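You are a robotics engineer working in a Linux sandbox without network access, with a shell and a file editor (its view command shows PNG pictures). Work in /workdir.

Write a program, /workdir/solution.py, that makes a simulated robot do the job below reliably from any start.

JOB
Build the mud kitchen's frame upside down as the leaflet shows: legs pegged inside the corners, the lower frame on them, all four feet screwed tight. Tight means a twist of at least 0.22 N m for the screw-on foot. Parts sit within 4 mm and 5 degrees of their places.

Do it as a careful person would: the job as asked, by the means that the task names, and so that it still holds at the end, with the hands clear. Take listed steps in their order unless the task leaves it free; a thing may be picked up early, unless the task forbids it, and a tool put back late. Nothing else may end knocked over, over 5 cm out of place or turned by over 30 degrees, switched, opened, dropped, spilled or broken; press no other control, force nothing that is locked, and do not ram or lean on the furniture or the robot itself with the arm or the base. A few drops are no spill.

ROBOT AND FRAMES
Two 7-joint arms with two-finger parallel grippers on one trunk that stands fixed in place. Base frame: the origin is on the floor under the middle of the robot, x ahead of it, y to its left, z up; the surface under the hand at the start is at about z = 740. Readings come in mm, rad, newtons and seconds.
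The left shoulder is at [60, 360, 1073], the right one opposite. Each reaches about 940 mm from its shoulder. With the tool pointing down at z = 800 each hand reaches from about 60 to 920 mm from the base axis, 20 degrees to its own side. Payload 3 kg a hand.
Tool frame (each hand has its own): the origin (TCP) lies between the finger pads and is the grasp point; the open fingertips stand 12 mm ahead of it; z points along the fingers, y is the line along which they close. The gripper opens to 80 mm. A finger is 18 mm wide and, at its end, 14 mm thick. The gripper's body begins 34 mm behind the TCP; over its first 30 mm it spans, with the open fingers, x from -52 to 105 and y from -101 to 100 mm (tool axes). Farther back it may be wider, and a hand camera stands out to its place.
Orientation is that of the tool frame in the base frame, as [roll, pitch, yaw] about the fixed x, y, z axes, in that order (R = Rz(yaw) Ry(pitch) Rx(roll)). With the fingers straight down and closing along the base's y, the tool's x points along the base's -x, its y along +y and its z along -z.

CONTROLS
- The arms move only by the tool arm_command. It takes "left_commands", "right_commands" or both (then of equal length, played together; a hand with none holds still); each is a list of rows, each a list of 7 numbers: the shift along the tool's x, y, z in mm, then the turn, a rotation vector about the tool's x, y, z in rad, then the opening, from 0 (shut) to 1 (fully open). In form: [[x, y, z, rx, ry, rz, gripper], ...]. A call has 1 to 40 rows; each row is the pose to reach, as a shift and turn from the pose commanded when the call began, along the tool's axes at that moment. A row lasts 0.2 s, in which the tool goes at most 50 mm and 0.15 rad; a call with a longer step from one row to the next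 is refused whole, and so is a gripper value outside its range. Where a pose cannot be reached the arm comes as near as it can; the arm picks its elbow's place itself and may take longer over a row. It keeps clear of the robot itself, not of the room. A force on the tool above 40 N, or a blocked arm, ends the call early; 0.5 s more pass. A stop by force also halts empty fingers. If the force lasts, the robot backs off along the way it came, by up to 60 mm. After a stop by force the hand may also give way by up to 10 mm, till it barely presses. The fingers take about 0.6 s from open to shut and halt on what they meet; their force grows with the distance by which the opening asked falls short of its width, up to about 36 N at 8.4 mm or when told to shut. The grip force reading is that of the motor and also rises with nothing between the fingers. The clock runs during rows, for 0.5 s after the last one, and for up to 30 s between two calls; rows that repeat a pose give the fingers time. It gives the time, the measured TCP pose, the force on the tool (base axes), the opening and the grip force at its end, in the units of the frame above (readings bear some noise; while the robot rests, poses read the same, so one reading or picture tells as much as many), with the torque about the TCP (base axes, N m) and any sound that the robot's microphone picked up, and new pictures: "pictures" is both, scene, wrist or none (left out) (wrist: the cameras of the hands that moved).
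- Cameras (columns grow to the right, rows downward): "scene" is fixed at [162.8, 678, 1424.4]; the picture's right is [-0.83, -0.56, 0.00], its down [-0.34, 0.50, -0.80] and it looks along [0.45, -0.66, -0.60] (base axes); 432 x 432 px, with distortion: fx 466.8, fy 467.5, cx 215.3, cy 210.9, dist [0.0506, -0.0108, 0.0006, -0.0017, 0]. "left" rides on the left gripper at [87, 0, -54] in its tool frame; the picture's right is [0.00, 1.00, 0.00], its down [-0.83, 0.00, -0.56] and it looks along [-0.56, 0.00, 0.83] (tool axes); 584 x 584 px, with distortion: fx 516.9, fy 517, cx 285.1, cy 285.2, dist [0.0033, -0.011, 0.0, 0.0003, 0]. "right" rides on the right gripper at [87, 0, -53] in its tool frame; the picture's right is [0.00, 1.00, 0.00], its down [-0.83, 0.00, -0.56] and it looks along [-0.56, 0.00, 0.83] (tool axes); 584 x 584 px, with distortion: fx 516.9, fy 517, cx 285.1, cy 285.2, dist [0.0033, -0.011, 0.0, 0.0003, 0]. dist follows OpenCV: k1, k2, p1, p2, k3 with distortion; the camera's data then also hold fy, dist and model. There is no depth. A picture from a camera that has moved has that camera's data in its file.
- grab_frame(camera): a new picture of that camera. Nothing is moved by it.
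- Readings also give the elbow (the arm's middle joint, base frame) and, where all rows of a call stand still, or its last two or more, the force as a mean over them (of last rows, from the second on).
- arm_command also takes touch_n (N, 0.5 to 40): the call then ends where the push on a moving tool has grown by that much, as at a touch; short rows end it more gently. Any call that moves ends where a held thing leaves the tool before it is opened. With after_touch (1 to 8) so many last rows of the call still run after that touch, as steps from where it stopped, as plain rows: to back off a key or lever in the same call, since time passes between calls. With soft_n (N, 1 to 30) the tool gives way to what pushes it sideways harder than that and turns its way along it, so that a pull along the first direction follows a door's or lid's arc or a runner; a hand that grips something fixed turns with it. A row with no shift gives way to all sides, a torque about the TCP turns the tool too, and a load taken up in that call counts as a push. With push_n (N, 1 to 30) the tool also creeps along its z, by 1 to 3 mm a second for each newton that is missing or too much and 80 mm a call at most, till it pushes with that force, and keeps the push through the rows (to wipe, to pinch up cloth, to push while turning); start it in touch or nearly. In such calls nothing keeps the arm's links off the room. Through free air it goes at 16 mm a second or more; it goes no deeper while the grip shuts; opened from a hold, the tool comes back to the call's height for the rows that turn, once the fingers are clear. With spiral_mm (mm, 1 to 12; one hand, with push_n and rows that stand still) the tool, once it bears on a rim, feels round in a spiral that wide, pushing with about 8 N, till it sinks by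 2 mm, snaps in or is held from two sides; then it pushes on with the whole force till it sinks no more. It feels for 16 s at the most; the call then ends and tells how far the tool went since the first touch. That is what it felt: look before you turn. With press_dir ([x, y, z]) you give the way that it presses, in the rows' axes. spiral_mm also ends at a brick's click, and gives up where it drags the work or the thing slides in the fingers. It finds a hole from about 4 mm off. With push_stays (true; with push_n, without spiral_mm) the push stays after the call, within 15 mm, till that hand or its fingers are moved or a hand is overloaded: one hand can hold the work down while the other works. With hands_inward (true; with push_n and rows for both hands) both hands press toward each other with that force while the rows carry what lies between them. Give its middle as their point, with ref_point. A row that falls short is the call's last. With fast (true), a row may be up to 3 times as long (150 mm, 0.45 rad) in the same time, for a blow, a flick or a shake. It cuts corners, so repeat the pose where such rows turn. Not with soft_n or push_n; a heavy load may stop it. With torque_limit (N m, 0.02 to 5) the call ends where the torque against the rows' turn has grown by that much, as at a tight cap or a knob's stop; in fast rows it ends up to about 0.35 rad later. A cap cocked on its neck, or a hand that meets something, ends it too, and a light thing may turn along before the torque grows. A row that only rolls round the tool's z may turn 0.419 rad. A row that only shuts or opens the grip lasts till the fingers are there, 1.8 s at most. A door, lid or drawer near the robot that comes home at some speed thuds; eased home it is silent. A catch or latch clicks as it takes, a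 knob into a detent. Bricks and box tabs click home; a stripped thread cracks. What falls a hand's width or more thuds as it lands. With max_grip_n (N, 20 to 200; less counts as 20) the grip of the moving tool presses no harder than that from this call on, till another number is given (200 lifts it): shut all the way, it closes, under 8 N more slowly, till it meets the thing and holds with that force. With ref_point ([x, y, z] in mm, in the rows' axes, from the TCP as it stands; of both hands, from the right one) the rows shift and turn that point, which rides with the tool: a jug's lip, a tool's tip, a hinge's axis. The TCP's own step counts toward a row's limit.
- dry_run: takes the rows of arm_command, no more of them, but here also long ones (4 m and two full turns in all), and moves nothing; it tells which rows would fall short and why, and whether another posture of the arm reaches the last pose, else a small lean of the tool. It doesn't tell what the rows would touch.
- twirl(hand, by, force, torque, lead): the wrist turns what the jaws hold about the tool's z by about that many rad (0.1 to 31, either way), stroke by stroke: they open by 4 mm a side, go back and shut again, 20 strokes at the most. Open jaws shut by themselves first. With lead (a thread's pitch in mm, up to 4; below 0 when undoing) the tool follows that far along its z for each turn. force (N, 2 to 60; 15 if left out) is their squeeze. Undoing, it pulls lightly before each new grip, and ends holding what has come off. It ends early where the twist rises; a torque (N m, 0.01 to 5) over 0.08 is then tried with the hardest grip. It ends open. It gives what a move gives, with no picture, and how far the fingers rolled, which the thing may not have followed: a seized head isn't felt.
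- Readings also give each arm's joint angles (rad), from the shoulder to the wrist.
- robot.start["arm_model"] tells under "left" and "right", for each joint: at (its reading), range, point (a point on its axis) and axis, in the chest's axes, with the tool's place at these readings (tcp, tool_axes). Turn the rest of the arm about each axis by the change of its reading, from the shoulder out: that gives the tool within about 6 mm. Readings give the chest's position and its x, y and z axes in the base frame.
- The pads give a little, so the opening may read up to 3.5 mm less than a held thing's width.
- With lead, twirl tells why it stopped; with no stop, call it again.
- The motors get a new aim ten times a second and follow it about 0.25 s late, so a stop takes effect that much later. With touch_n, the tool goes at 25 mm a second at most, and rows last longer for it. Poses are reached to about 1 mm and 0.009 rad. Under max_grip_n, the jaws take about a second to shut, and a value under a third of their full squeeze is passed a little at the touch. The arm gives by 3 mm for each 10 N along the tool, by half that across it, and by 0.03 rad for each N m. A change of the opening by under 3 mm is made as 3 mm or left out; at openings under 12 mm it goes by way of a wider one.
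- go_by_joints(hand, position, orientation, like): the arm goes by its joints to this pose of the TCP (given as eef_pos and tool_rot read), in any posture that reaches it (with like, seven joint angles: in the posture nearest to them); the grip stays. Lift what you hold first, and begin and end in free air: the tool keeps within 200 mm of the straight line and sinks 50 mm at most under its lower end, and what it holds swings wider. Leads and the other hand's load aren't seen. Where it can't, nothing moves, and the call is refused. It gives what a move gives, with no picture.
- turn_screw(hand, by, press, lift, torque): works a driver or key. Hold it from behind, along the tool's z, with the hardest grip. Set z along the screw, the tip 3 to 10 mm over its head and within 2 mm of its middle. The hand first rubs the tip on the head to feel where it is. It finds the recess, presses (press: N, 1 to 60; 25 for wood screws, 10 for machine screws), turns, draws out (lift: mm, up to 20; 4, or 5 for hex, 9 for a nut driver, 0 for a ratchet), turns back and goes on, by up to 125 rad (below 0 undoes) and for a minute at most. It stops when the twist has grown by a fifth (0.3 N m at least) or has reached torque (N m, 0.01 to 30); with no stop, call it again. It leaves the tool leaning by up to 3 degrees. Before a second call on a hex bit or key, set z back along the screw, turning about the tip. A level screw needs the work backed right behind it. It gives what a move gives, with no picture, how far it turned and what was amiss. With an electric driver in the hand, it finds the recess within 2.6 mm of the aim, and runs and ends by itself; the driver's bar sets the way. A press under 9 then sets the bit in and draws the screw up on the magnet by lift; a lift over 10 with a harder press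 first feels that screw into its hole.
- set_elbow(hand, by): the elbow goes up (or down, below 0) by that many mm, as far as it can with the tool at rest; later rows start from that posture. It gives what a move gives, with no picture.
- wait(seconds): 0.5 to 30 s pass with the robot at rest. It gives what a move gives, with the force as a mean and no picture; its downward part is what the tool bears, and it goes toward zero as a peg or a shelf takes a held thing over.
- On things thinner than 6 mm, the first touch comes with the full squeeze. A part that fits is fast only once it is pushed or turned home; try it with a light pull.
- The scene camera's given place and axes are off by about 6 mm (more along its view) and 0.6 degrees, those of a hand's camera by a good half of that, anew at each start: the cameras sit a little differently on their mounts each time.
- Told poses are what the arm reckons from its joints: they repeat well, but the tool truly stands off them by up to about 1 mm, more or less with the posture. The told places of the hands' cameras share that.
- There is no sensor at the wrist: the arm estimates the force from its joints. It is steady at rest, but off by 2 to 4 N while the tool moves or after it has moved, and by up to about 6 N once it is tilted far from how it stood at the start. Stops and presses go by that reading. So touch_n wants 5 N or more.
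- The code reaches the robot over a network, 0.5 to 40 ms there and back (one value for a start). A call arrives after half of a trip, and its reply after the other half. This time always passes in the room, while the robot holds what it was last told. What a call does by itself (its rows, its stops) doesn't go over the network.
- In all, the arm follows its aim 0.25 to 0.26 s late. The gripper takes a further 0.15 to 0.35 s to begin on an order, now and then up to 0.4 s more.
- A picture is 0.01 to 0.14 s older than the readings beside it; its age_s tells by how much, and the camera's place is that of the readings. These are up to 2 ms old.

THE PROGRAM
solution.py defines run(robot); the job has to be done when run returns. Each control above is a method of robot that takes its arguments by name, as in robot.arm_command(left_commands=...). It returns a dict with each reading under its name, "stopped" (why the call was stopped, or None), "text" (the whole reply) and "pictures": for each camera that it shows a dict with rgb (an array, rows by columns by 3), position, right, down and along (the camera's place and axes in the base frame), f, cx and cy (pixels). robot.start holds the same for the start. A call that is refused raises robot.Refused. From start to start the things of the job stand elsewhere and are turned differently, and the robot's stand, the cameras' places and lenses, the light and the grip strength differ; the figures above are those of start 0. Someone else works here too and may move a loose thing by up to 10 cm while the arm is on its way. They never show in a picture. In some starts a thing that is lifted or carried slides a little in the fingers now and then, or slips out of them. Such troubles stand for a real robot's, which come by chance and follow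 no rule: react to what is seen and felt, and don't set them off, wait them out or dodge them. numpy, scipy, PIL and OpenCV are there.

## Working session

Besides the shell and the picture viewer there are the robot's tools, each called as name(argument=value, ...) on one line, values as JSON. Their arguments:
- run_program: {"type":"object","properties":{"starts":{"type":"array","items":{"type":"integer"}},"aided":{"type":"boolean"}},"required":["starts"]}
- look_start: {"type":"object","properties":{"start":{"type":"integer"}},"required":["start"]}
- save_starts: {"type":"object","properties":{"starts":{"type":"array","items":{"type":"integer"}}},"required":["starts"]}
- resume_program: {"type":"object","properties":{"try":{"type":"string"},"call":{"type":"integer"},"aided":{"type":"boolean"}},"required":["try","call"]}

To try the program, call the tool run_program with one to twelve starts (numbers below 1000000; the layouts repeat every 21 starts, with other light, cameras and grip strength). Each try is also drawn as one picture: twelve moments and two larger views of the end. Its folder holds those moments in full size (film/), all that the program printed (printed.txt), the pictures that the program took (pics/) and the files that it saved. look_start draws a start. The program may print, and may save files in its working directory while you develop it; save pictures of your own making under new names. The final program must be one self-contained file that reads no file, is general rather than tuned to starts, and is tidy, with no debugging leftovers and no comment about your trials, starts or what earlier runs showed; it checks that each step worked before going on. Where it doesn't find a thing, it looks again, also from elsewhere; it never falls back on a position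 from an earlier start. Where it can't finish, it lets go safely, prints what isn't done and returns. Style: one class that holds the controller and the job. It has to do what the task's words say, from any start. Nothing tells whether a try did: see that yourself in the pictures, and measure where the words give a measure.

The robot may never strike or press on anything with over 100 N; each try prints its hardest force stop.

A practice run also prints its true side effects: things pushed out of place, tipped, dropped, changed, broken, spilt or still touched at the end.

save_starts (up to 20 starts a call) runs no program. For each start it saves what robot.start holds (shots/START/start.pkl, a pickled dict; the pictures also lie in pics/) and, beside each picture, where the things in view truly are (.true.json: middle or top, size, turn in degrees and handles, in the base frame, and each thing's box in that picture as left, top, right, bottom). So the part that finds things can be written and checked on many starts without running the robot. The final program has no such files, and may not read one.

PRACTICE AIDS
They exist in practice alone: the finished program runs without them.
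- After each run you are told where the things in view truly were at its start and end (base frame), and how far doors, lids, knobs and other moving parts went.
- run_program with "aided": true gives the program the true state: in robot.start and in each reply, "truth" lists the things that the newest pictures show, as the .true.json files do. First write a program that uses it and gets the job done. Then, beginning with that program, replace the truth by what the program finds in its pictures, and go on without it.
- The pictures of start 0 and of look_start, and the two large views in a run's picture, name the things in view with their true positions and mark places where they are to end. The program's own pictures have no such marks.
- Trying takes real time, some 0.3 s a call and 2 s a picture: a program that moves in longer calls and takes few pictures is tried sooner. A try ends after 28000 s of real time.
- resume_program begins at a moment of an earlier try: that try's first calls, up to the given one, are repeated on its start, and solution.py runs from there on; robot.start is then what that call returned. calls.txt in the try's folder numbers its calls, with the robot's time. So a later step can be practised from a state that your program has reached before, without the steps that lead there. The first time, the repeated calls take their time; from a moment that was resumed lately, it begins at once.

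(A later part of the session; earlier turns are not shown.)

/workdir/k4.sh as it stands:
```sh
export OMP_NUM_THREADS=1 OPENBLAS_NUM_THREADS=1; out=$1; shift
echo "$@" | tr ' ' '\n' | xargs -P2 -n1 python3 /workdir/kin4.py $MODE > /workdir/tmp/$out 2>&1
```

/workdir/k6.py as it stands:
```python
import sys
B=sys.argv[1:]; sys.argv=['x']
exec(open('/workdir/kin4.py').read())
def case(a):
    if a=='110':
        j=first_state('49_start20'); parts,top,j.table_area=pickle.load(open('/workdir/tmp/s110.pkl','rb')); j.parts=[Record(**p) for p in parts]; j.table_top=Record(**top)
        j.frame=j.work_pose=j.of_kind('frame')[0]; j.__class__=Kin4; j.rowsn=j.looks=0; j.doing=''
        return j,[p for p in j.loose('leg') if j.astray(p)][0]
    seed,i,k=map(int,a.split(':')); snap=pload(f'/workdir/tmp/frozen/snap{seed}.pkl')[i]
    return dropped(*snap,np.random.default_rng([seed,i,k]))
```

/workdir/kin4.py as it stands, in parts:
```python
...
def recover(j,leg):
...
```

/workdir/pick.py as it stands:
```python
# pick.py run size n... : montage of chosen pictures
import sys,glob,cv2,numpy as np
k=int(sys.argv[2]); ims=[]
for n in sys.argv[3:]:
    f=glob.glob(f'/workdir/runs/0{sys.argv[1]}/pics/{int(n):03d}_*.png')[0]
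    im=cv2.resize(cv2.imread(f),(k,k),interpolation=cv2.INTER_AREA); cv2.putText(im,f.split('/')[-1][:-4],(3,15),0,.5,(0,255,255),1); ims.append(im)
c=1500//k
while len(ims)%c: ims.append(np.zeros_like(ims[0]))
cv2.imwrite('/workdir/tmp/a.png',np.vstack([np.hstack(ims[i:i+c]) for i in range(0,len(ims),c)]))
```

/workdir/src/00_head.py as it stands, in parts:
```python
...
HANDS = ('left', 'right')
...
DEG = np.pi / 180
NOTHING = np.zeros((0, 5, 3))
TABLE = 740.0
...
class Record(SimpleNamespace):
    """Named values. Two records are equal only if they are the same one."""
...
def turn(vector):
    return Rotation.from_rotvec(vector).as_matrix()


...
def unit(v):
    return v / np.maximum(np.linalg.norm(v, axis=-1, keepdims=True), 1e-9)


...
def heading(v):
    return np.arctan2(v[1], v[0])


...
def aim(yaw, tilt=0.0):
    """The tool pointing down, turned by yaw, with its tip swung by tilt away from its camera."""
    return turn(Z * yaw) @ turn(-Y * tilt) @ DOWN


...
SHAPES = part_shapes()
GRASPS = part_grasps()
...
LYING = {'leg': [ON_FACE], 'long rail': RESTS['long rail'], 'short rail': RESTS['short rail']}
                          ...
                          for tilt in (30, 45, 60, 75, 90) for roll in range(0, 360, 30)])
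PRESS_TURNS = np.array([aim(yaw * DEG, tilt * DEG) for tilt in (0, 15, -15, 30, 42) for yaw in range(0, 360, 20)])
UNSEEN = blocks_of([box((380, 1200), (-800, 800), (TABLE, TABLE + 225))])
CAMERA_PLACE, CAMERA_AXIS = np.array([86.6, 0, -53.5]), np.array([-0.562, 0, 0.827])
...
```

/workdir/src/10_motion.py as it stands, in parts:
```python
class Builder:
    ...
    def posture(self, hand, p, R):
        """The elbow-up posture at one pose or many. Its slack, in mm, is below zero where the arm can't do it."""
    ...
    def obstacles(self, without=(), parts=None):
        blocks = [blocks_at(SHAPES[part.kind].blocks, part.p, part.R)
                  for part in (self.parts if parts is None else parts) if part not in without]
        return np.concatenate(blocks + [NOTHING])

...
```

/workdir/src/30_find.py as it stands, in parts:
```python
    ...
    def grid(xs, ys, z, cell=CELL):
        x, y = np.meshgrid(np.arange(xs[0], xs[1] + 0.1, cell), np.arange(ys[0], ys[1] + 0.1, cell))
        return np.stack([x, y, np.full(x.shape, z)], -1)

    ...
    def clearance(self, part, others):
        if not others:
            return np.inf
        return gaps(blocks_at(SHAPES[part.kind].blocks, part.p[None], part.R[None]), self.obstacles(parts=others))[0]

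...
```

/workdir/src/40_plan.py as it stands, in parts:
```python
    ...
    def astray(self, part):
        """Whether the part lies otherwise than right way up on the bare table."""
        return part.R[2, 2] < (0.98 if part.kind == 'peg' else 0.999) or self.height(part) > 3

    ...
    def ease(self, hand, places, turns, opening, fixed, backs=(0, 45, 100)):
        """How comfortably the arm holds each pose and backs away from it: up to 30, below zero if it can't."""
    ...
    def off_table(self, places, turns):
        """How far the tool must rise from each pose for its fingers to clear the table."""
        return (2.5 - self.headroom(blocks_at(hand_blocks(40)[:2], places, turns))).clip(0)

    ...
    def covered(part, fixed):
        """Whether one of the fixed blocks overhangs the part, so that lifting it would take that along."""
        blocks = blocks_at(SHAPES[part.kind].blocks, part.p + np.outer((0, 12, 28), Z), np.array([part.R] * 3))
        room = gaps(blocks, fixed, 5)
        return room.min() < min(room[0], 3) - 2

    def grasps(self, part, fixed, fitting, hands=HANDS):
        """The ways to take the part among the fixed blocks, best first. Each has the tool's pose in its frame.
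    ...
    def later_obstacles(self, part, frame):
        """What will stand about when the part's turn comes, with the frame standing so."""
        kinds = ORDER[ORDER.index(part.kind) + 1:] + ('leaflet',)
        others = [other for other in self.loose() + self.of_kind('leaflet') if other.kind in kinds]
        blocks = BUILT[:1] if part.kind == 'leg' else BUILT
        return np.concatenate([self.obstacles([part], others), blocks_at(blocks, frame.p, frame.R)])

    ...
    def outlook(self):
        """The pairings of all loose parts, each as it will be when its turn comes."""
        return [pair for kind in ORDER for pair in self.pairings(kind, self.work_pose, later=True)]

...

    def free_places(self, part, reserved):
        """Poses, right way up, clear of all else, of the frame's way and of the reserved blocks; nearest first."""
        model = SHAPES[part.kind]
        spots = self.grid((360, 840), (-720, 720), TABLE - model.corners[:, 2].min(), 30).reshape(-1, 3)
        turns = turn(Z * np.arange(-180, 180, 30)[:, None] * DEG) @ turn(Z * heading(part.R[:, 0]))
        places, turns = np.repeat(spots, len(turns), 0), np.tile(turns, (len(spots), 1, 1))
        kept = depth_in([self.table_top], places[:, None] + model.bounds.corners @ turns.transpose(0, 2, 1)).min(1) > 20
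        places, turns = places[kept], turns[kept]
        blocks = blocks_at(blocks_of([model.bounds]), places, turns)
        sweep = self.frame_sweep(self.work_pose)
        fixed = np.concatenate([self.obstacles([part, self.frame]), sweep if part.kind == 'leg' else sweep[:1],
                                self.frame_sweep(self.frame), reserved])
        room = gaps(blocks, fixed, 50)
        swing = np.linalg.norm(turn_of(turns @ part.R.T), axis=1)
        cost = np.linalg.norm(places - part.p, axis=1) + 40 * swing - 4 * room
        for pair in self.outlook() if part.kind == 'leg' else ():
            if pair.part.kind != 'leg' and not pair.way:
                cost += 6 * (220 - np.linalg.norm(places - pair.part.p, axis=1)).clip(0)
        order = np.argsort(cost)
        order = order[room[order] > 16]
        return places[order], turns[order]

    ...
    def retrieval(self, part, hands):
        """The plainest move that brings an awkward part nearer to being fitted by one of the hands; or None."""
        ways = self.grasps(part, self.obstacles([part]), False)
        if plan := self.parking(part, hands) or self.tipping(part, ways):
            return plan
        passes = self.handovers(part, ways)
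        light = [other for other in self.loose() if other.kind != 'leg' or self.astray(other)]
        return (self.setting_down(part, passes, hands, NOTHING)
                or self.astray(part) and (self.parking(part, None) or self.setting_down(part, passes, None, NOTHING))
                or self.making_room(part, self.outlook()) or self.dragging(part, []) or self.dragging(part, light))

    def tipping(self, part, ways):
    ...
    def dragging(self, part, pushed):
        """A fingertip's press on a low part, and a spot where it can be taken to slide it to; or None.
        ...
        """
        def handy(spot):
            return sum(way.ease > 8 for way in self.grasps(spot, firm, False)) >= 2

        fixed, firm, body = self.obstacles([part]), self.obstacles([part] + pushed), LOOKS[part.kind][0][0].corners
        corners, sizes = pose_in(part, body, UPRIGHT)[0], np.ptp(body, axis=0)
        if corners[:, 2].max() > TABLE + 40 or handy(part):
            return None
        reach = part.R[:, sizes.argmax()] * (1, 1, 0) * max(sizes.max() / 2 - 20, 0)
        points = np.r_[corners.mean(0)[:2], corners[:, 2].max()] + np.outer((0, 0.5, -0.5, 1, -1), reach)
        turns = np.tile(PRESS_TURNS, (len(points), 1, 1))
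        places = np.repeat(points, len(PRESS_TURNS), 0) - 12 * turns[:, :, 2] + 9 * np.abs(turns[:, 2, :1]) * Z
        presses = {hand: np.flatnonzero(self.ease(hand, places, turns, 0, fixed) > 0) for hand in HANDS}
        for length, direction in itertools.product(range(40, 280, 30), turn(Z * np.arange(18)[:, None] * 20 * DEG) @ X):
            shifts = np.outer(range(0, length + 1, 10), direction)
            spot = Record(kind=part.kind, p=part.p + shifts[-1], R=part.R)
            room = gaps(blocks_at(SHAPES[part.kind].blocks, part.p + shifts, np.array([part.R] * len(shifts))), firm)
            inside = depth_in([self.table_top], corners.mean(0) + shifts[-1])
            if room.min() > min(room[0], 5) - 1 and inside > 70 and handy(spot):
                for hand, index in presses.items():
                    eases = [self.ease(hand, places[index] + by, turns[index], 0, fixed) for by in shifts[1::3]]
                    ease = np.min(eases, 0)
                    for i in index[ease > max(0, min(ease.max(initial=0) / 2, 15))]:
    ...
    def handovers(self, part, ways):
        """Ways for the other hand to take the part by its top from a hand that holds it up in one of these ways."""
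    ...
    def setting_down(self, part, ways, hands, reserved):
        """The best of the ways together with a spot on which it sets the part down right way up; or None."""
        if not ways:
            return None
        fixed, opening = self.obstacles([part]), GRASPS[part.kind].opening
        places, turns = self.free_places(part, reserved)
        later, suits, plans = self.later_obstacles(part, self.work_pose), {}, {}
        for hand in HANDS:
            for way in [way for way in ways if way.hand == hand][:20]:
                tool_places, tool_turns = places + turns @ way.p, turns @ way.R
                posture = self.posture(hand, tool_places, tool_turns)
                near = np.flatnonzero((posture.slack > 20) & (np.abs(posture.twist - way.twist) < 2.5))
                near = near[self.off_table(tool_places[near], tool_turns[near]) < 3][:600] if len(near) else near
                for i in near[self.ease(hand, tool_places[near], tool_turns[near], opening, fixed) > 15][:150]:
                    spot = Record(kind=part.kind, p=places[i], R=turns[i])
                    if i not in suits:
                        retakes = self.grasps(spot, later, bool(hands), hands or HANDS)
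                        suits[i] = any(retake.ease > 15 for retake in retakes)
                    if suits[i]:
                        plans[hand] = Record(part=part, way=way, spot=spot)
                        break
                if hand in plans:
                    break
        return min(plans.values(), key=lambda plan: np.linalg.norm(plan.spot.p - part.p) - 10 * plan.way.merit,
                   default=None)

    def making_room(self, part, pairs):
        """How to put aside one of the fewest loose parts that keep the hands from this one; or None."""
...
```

View /workdir/runs/051_start105/film.png

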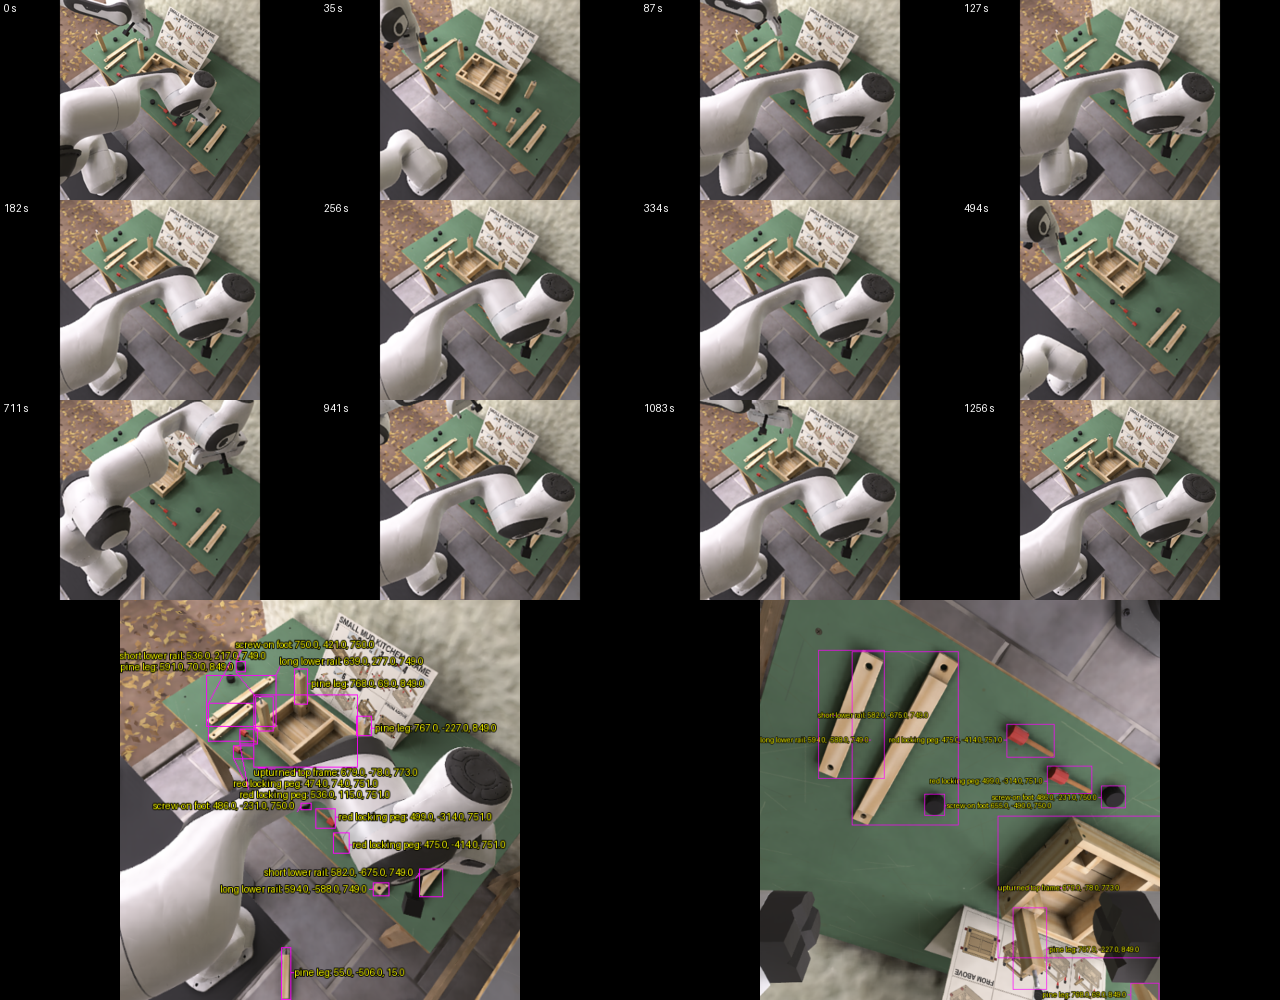

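```bash
cd /workdir && cp -r src bak/src_052 && python3 - <<'EOF'
def sub(f,a,b):
    s=open(f).read(); assert s.count(a)==1,(f,a,s.count(a)); open(f,'w').write(s.replace(a,b))
P='/workdir/src/40_plan.py'; H='/workdir/src/00_head.py'
sub(P,'''    def free_places(self, part, reserved):
        """Poses, right way up, clear of all else, of the frame's way and of the reserved blocks; nearest first."""
        model = SHAPES[part.kind]
        spots = self.grid((360, 840), (-720, 720), TABLE - model.corners[:, 2].min(), 30).reshape(-1, 3)
        turns = turn(Z * np.arange(-180, 180, 30)[:, None] * DEG) @ turn(Z * heading(part.R[:, 0]))
''','''    def free_places(self, part, rest, reserved):
        """Poses, resting so, clear of all else, of the frame's way and of the reserved blocks; nearest first."""
        model = SHAPES[part.kind]
        spots = self.grid((360, 840), (-720, 720), TABLE - (model.corners @ rest[2]).min(), 30).reshape(-1, 3)
        turns = turn(Z * np.arange(-180, 180, 30)[:, None] * DEG) @ rest
''')
sub(P,'''                or self.making_room(part, self.outlook()) or self.dragging(part, []) or self.dragging(part, light))
''','''                or self.laying_aside(part, ways) or self.making_room(part, self.outlook())
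                or self.dragging(part, []) or self.dragging(part, light))

    def laying_aside(self, part, ways):
        """A way to carry a fallen leg or rail, lying flat, to where there are far more ways to take it; or None."""
        def roomy(spot):
            return sum(way.ease > 15 for way in self.grasps(spot, fixed, False)) > len(ways) + 15

        if part.kind not in LYING or not self.astray(part):
            return None
        fixed, across = self.obstacles([part]), np.ptp(SHAPES[part.kind].corners, axis=0).argsort()[:2]
        up = max((side * part.R[:, axis] for axis in across for side in (1, -1)), key=lambda normal: normal[2])
        flat = turn(unit(np.cross(up, Z)) * np.arccos(min(up[2], 1))) @ part.R
        return self.placing(part, ways, flat, NOTHING, roomy)
''')
sub(P,'''        """The best of the ways together with a spot on which it sets the part down right way up; or None."""
        if not ways:
            return None
        fixed, opening = self.obstacles([part]), GRASPS[part.kind].opening
        places, turns = self.free_places(part, reserved)
        later, suits, plans = self.later_obstacles(part, self.work_pose), {}, {}
''','''        """The best of the ways together with a spot on which it sets the part down right way up; or None."""
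        def retakable(spot):
            return any(way.ease > 15 for way in self.grasps(spot, later, bool(hands), hands or HANDS))

        later = self.later_obstacles(part, self.work_pose)
        return self.placing(part, ways, turn(Z * heading(part.R[:, 0])), reserved, retakable)

    def placing(self, part, ways, rest, reserved, suitable):
        """The best of the ways together with a free and suitable spot on which the part rests so; or None."""
        if not ways:
            return None
        fixed, opening = self.obstacles([part]), GRASPS[part.kind].opening
        places, turns = self.free_places(part, rest, reserved)
        suits, plans = {}, {}
''')
sub(P,'''                        retakes = self.grasps(spot, later, bool(hands), hands or HANDS)
                        suits[i] = any(retake.ease > 15 for retake in retakes)
''','''                        suits[i] = suitable(spot)
''')
sub(P,'''        reach = part.R[:, sizes.argmax()] * (1, 1, 0) * max(sizes.max() / 2 - 20, 0)
''','''        along = part.R[:, sizes.argmax()] * (1, 1, 0)
        reach = along * max(sizes.max() / 2 - 20, 0)
''')
sub(P,'''        for length, direction in itertools.product(range(40, 280, 30), turn(Z * np.arange(18)[:, None] * 20 * DEG) @ X):
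''','''        directions = turn(Z * (heading(along) + np.arange(0, 360, 10)[:, None] * DEG)) @ X
        for length, direction in itertools.product(range(40, 280, 30), directions):
''')
sub(H,'''PRESS_TURNS = np.array([aim(yaw * DEG, tilt * DEG) for tilt in (0, 15, -15, 30, 42) for yaw in range(0, 360, 20)])
''','''PRESS_TURNS = np.array([aim(yaw * DEG, tilt * DEG) for tilt in (0, 15, -15, 30, -30, 36, 42)
                        for yaw in range(0, 360, 10)])
''')
EOF
grep -n "free_places" src/*.py
cat > tmp/x3.py <<'EOF'
exec(open('/workdir/k6.py').read())
for a in B:
    j,leg=case(a); print(a,recover(j,leg),flush=True)
EOF
OMP_NUM_THREADS=1 python3 tmp/x3.py 110 1004:0:0 1003:4:0 1007:4:0 1007:5:1 1010:1:1 1013:3:0 1016:4:1 1017:3:0 1014:3:0 1014:3:1 1020:6:0
```

```text
src/40_plan.py:209:    def free_places(self, part, rest, reserved):
src/40_plan.py:367:        places, turns = self.free_places(part, rest, reserved)
110 mid(878,-25) far884 open4 dragRleg(87,6>79,-0) Rleg/15 pass(79,-0>78,21) cpu2
1004:0:0 mid(781,-133) far756 open4 dragLleg(80,-22>83,0) Lleg/15 [slack -6 leg [798. 139. 897.] -2.0 hover] pass(83,0>81,-45) cpu2
1003:4:0 mid(727,172) far693 open2 dragLleg(64,15>63,19) Lleg/15 pass(63,19>60,18) cpu1
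1007:4:0 mid(680,-232) far633 open2 Rleg/15(60,-21>75,-21) Rleg pass(75,-21>42,9) cpu1
1007:5:1 mid(662,300) far605 open1 Lleg(58,29>84,57) Lleg/45(84,57>84,57) cpu1
1010:1:1 mid(779,-268) far725 open4 dragRleg(76,-18>72,-19) Rleg/15(72,-19>42,-57) Rleg/45(42,-57>42,-63) cpu2
1013:3:0 mid(629,258) far578 open3 dragLleg(71,26>61,26) Rleg/45(61,26>60,30) cpu2
1016:4:1 mid(444,-31) far505 open1 !!! no leg can be taken fit_next cpu3
1017:3:0 mid(744,142) far718 open2 dragLleg(66,17>71,26) dragLleg(71,26>67,27) Lleg/15 pass(67,27>63,18) cpu3
1014:3:0 mid(727,154) far698 open3 dragLleg(80,11>78,15) Lleg/15(78,15>84,39) Lleg/45(84,39>84,39) cpu2
1014:3:1 mid(804,42) far809 open3 Lleg/15 dragLleg(74,10>74,29) Lleg/15 pass(74,29>66,21) cpu3
1020:6:0 mid(551,-265) far499 open1 dragLleg(47,-23>54,-26) !!! no leg can be taken fit_next cpu2
```

```bash
cd /workdir && cat > tmp/x4.py <<'EOF'
exec(open('/workdir/k6.py').read())
for a in B:
    j,leg=case(a); print(a,recover(j,leg),flush=True)
    fixed=j.obstacles([leg]); ways=j.grasps(leg,fixed,False)
    print([(p.kind,round(j.clearance(leg,[p]))) for p in j.parts if p is not leg and j.clearance(leg,[p])<20], len(ways), j.covered(leg,fixed))
    if ways:
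        places,turns=j.free_places(leg,leg.R,NOTHING); print(len(places))
        for w in ways:
            tp,tt=places+turns@w.p,turns@w.R; po=j.posture(w.hand,tp,tt)
            near=np.flatnonzero((po.slack>20)&(np.abs(po.twist-w.twist)<2.5)); print(w.hand,w.index,len(near),np.sum(j.off_table(tp[near],tt[near])<3),np.sum(j.ease(w.hand,tp[near][:600],tt[near][:600],50,fixed)>15))
        print([sum(w.ease>15 for w in j.grasps(Record(kind='leg',p=p,R=R),fixed,False)) for p,R in zip(places[:300:5],turns[:300:5])])
EOF
OMP_NUM_THREADS=1 python3 tmp/x4.py 1020:6:0 1016:4:1
```

```text
1020:6:0 mid(551,-265) far499 open1 dragLleg(47,-23>54,-26) !!! no leg can be taken fit_next cpu3
[] 5 False
478
right 26 57 57 14
right 64 64 64 12
right 28 59 59 5
right 41 64 64 5
right 79 54 54 0
[np.int64(2), np.int64(9), np.int64(0), 0, 0, 0, 0, np.int64(10), 0, np.int64(4), np.int64(1), np.int64(0), 0, np.int64(2), np.int64(2), np.int64(2), 0, 0, 0, np.int64(2), 0, 0, np.int64(6), np.int64(2), 0, np.int64(1), 0, np.int64(0), 0, 0, 0, 0, np.int64(0), 0, 0, 0, 0, 0, 0, 0, np.int64(1), 0, np.int64(4), 0, 0, 0, 0, 0, 0, 0, 0, 0, 0, 0, 0, 0, 0, 0, 0, 0]
1016:4:1 mid(444,-31) far505 open1 !!! no leg can be taken fit_next cpu3
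[('frame', 1), ('foot', 15)] 0 False
```

```bash
cd /workdir && python3 - <<'EOF'
def sub(f,a,b):
    s=open(f).read(); assert s.count(a)==1,(f,a,s.count(a)); open(f,'w').write(s.replace(a,b))
P='/workdir/src/40_plan.py'
sub(P,'''        """A way to carry a fallen leg or rail, lying flat, to where there are far more ways to take it; or None."""
        def roomy(spot):
            return sum(way.ease > 15 for way in self.grasps(spot, fixed, False)) > len(ways) + 15
''','''        """A way to carry a fallen leg or rail, lying flat, to where it can be taken for a handover; or None."""
        def roomy(spot):
            return bool(self.handovers(spot, [way for way in self.grasps(spot, fixed, False) if way.ease > 15]))
''')
sub(P,'''                or self.laying_aside(part, ways) or self.making_room(part, self.outlook())
''','''                or not passes and self.laying_aside(part, ways) or self.making_room(part, self.outlook())
''')
sub(P,"np.arange(0, 360, 10)[:, None] * DEG)) @ X","np.arange(0, 360, 5)[:, None] * DEG)) @ X")
EOF
OMP_NUM_THREADS=1 python3 tmp/x3.py 110 1004:0:0 1003:4:0 1007:4:0 1007:5:1 1010:1:1 1013:3:0 1016:4:1 1017:3:0 1014:3:0 1014:3:1 1020:6:0
```

```text
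110 mid(878,-25) far884 open4 dragRleg(87,6>79,-0) Rleg/15 pass(79,-0>78,21) cpu2
1004:0:0 mid(781,-133) far756 open4 dragLleg(80,-22>81,-3) Lleg/30(81,-3>84,27) Lleg/45(84,27>84,27) cpu4
1003:4:0 mid(727,172) far693 open2 dragLleg(64,15>63,19) Lleg/15 pass(63,19>60,18) cpu3
1007:4:0 mid(680,-232) far633 open2 Rleg/15(60,-21>72,-18) Rleg/45(72,-18>78,-18) cpu2
1007:5:1 mid(662,300) far605 open1 Lleg(58,29>60,36) Lleg pass(60,36>51,27) cpu2
1010:1:1 mid(779,-268) far725 open4 dragRleg(76,-18>72,-18) Rleg/15(72,-18>42,-57) Rleg/45(42,-57>42,-63) cpu3
1013:3:0 mid(629,258) far578 open3 dragLleg(71,26>61,26) Rleg/45(61,26>60,30) cpu2
1016:4:1 mid(444,-31) far505 open1 dragLleg(45,5>46,21) Lleg pass(46,21>48,21) cpu3
1017:3:0 mid(744,142) far718 open2 dragLleg(66,17>71,26) dragLleg(71,26>67,27) Lleg/15 pass(67,27>63,18) cpu4
1014:3:0 mid(727,154) far698 open3 dragLleg(80,11>78,15) Lleg/15(78,15>84,39) Lleg/45(84,39>84,39) cpu2
1014:3:1 mid(804,42) far809 open3 Lleg/15 dragLleg(74,10>74,29) Lleg/15 pass(74,29>66,21) cpu2
1020:6:0 mid(551,-265) far499 open1 dragLleg(47,-23>54,-26) Rleg/30 [slack -4 leg [ 648. -359.  877.] 1.8 bring](54,-26>78,-27) Rleg/45(78,-27>78,-30) cpu2
```

```bash
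cd /workdir && (N=4 nohup sh k4.sh d2 $(seq 1000 1020) >/dev/null 2>&1 &) ; python3 - <<'EOF'
import glob,json,os
fs=sorted(glob.glob('/workdir/runs/052_start109/pics/*.json'),key=lambda f:int(os.path.basename(f).split('_')[0]))
prev=None
for f in fs[16:170]:
    d=json.load(open(f)); p=[round(x) for x in d.get('position',[0,0,0])]
    if p[2]>1245: print('.',end='')
    else: print(os.path.basename(f)[:-5],p,end=' | ')
EOF
```

```text
...046_right [652, -78, 1031] | 053_right [703, -90, 965] | 055_right [744, -427, 964] | 061_right [694, -412, 1034] | 067_left [621, 119, 919] | 074_left [642, 134, 840] | 076_left [752, 300, 839] | 082_left [742, 279, 919] | 086_right [757, -306, 945] | 092_right [758, -310, 862] | 095_right [691, -520, 861] | 104_right [690, -517, 943] | 106_right [510, 52, 942] | 113_right [508, 48, 863] | 115_right [469, 52, 861] | 121_right [469, 56, 943] | 125_left [560, 53, 956] | 131_left [561, 28, 877] | 133_left [598, 54, 878] | 139_left [572, 59, 955] | 145_right [695, -414, 1035] | 151_right [746, -425, 965] | 154_right [686, -248, 1000] | 162_right [742, -279, 1101] | 164_right [624, -369, 1072] | 170_right [646, -355, 993] | 172_right [583, -224, 1027] | 176_right [566, -200, 1016] | 183_right [526, -242, 1102] | 186_left [420, 524, 1072] | 192_left [445, 522, 993] | 195_left [569, 166, 1064] | 202_left [466, 242, 1100] | 205_left [440, 297, 1072] | 211_left [460, 310, 993] | 213_left [756, 223, 1064] | 221_left [793, 327, 1101] | 224_right [490, -422, 888] | ................265_right [490, -421, 888] | ................311_left [509, 464, 872] | 317_left [508, 403, 810] | 319_left [832, 384, 877] | 323_left [827, 358, 807] | 333_left [812, 213, 1058] | 336_left [458, 418, 873] | 342_left [449, 357, 810] | 345_left [659, 414, 877] | 349_left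 [654, 387, 807] | 358_left [642, 239, 1060] | 366_right [490, -434, 873] | 372_right [496, -374, 809] | 374_right [702, -341, 877] | 378_right [707, -314, 807] | 388_right [744, -171, 1059] | 391_right [386, -433, 888] | ................431_right [384, -446, 873] | 437_right [377, -386, 809] | 439_right [529, -306, 878] | 443_right [534, -280, 806] | 453_right [575, -137, 1058] | 457_left [590, 177, 1202] | 460_left [660, 266, 918] | 466_left [657, 292, 841] | 470_left [597, 254, 1039] | 475_left [624, 227, 1011] | 478_left [624, 227, 1000] | 487_left [633, 206, 1160] | 490_right [813, 11, 1227] | 493_right [435, -405, 919] | 500_right [457, -418, 841] | 502_right [760, -176, 1040] | 506_right [736, -148, 1011] | 509_right [735, -148, 1002] | 518_right [688, -111, 1160] | 520_right [593, -213, 1203] | 522_right [380, -378, 918] | 528_right [405, -377, 840] | 530_right [520, -52, 1029] | 536_right [540, -87, 1000] | 539_right [540, -87, 992] | 552_right [502, -65, 1161] | 555_left [673, 306, 1203] | 557_left [841, 486, 918] | 563_left [829, 464, 839] | 566_left [573, 239, 1030] | 570_left [589, 205, 1000] | 573_left [590, 204, 993] | 586_left [554, 225, 1160] | 590_right [512, -288, 919] | 596_right [537, -285, 839] | 599_right [608, -82, 1038] | 664_right [723, -92, 1170] | 667_right [583, -422, 919] | 673_right [607, -428, 840] | 676_right [781, -120, 1039] | 741_right [818, -259, 1170] | 744_left [418, 276, 920] | 750_left [436, 257, 841] | 752_left [770, 135, 1039] | 806_left [714, 34, 1169] | 808_left [379, 165, 919] | 814_left [402, 154, 841] | 816_left [597, 168, 1039] | 
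```

```bash
cd /workdir && python3 pick.py 52_start109 490 224 265 366 391 431 311; cat src/20_vision.py | sed -n 60,186p; grep -n "def confirm" -A22 src/30_find.py
```

```text
            if other is not part and self.behind([model.bounds], other.p, other.R, points, eye, 0.7).any():
                hidden |= self.behind(model.solids, other.p, other.R, points, eye, 0.7)
        if part is not None:
            hidden |= self.behind(SHAPES[part.kind].solids, part.p, part.R, points, eye, -0.15)
        return hidden

    def visible_edges(self, view, part, others=None):
        """Points on the part's edges that the view shows, with the edges' directions."""
        model = SHAPES[part.kind]
        eye = (self.camera(view)[0] - part.p) @ part.R
        points, tangents, first, second = model.samples.transpose(1, 0, 2)
        sight = unit(eye - points)
        faces = np.array([(sight * first).sum(1), (sight * second).sum(1)])
        facing = faces.max(0) > 0.05
        if part.kind == 'foot':
            facing &= faces.min(0) < 0
        points, tangents = [points[facing]], [tangents[facing]]
        for solid in model.solids:
            if solid.smooth:
                low, high = (half.mean(0) for half in np.split(solid.corners, 2))
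                axis, radius = solid.normals[-1], solid.offsets[0] - low @ solid.normals[0] + 0.03
                towards = eye - low - axis * ((eye - low) @ axis)
                lean = min(0.9, radius / np.linalg.norm(towards))
                line = low + (high - low) * np.linspace(0.1, 0.9, int(np.linalg.norm(high - low) / 2.5))[:, None]
                for side in (1, -1):
                    spoke = unit(towards) * lean + side * np.sqrt(1 - lean ** 2) * np.cross(axis, unit(towards))
                    points.append(line + radius * spoke)
                    tangents.append(np.tile(axis, (len(line), 1)))
        points, tangents = np.vstack(points), np.vstack(tangents)
        world = points @ part.R.T + part.p
        shown = self.in_picture(view, *self.project(view, world), border=6)
        shown[shown] = ~self.hidden(view, world[shown], part, others)
        return points[shown], tangents[shown]

    def match_edges(self, view, part, reach, others=None):
        """Looks across each modelled edge, up to reach pixels, for the edge in the picture."""
        points, tangents = self.visible_edges(view, part, others)
        world = points @ part.R.T + part.p
        pixels, depth = self.project(view, world)
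        zoom = np.clip(300 / np.median(depth), 1, 3) if len(points) else 1
        reach *= zoom
        along = unit(self.project(view, world + tangents @ part.R.T * 0.5)[0] - pixels)
        across = along[:, ::-1] * (1, -1)
        steps = np.arange(-np.ceil(reach) - 1.5, np.ceil(reach) + 1.6, 0.5)
        match = Record(view=view, part=part, points=points, tangents=tangents, across=across, zoom=zoom,
                       target=pixels, weight=np.zeros(0))
        if not len(points):
            return match
        profile = 0
        for shift in (-1, 0, 1):
            where = (pixels + shift * along)[:, None] + across[:, None] * steps[:, None]
            profile += cv2.remap(view.image, where.astype(np.float32), None, cv2.INTER_LINEAR,
                                 borderMode=cv2.BORDER_REPLICATE) / 3.0
        change = profile[:, 2:] - profile[:, :-2]
        level = profile[:, 1:-1].mean(2, keepdims=True)
        tint = change - change.mean(2, keepdims=True)
        slope = np.sqrt((change ** 2).mean(2) + 4 * (tint ** 2).mean(2)) * np.sqrt(128 / (level[..., 0] + 20))
        middle = slope[:, 1:-1]
        peak = (middle >= slope[:, :-2]) & (middle > slope[:, 2:])
        best = (peak * np.sqrt(middle) * np.exp(-0.5 * (steps[2:-2] / reach) ** 2 / 0.6)).argmax(1)
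        row = np.arange(len(points))
        before, top, after = slope[row, best], slope[row, best + 1], slope[row, best + 2]
        offset = steps[best + 2] + 0.25 * ((before - after) / np.minimum(before - 2 * top + after, -1e-3)).clip(-2, 2)
        match.target = pixels + across * offset[:, None]
        match.weight = peak[row, best] * np.clip((top - 3) / 12, 0, 1) / zoom
        return match

    def edge_errors(self, match):
        world = match.points @ match.part.R.T + match.part.p
        return world, ((self.project(match.view, world)[0] - match.target) * match.across).sum(1)

    def fit(self, parts, views, spreads, reaches=(6, 3, 2), others=None, cameras=False):
        """Moves the parts until their edges lie on those in the views, and rates each part's fit.

        A spread tells how far its part may stray from where it is now: three shifts and three turns
        in base axes, or their covariance. With cameras, the cameras' mounts are fitted too.
        """
        blocks = [np.diag(np.square(s)) if np.ndim(s) == 1 else s for s in spreads]
        if cameras:
            blocks += [np.diag(np.square([3, 3, 3, 0.005, 0.005, 0.005]))] * 2
            blocks += [np.diag(np.square([0.4, 0.4, 0.4, 0.0004, 0.0004, 0.0004]))] * len(views)
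        size = 6 * len(blocks)
        prior = np.zeros((size, size))
        for i, block in enumerate(blocks):
            prior[6 * i:6 * i + 6, 6 * i:6 * i + 6] = np.linalg.inv(block)
        state = np.zeros((len(blocks), 6))
        if cameras:
            state[len(parts):] = [self.mount[h] for h in HANDS] + [v.offset for v in views]
        for reach in reaches:
            matches = [(i, k, self.match_edges(view, part, reach, others))
                       for i, part in enumerate(parts) for k, view in enumerate(views)]
            for scale in (0.6, 0.4, 0.3, 0.25):
                normal, gradient = prior.copy(), prior @ state.ravel()
                for i, k, match in matches:
                    if len(match.points) < 4:
                        continue
                    world, error = self.edge_errors(match)
                    eye, R = self.camera(match.view)
                    local = (world - eye) @ R
                    pull = match.across * match.view.lens[:2] / local[:, 2:]
                    pull = np.c_[pull, -(pull * local[:, :2]).sum(1) / local[:, 2]]
                    jacobian = np.c_[pull @ R.T, np.cross(world - match.part.p, pull @ R.T)]
                    used = [i]
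                    if cameras:
                        by_camera = -np.c_[pull, np.cross(local, pull)]
                        jacobian = np.c_[jacobian, by_camera, by_camera]
                        used += [len(parts) + HANDS.index(match.view.hand), len(parts) + 2 + k]
                    weight = match.weight / (1 + (error / (scale * reach * match.zoom)) ** 2) ** 2
                    index = (6 * np.array(used)[:, None] + np.arange(6)).ravel()
                    normal[np.ix_(index, index)] += jacobian.T @ (jacobian * weight[:, None])
                    gradient[index] += jacobian.T @ (weight * error)
                step = -np.linalg.solve(normal, gradient).reshape(-1, 6)
                state += step
                for part, move in zip(parts, step):
                    part.p, part.R = part.p + move[:3], turn(move[3:]) @ part.R
                if cameras:
                    self.mount = dict(zip(HANDS, state[len(parts):].copy()))
                    for view, offset in zip(views, state[len(parts) + 2:].copy()):
                        view.offset = offset
        for i, part in enumerate(parts):
            own = [match for j, _, match in matches if j == i]
            good = np.concatenate([(np.abs(self.edge_errors(m)[1]) < 1.2 * m.zoom) & (m.weight * m.zoom > 0.1)
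                                   for m in own])
            lengthwise = np.concatenate([np.abs(m.tangents[:, 0]) > 0.99 for m in own])
            split = 'rail' in part.kind and min(lengthwise.sum(), (~lengthwise).sum()) >= 4
            groups = [good[lengthwise], good[~lengthwise]] if split else [good]
            part.support, part.quality = int(good.sum()), min(group.sum() / max(len(group), 1) for group in groups)
198:    def confirm(self, part, views, known, spread=ON_TABLE):
199-        """Fits a resting part to the views, and tells whether they bear it out."""
200-        others = [other for other in known if other is not part]
201-        tries = []
202-        for yaw in (0, 30, -30) if part.kind == 'leg' and part.R[2, 2] > 0.9 else (0,):
203-            tries.append(Record(kind=part.kind, p=part.p, R=turn(Z * yaw * DEG) @ part.R))
204-            round_foot = part.kind == 'foot' and abs(part.R[2, 2]) > 0.9
205-            self.fit(tries[-1:], views, [spread[:5] + [1e-5 if round_foot else 0.1]], (8, 5, 3, 2), others)
206-            if tries[-1].quality > 0.75:
207-                break
208-        best = max(tries, key=lambda tried: tried.quality)
209-        if (best.quality < 0.45 or best.support < 20 or self.clearance(best, others) < -TOUCHING
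210-                or self.height(best) < -3 or self.agreement(best, views, others)[0] < 0.6):
211-            return False
212-        vars(part).update(vars(best))
213-        return True
214-
215-    @staticmethod
216-    def height(part):
217-        """How far the part's lowest corner is over the table."""
218-        return (SHAPES[part.kind].corners @ part.R[2]).min() + part.p[2] - TABLE
219-
220-    def clearance(self, part, others):
```

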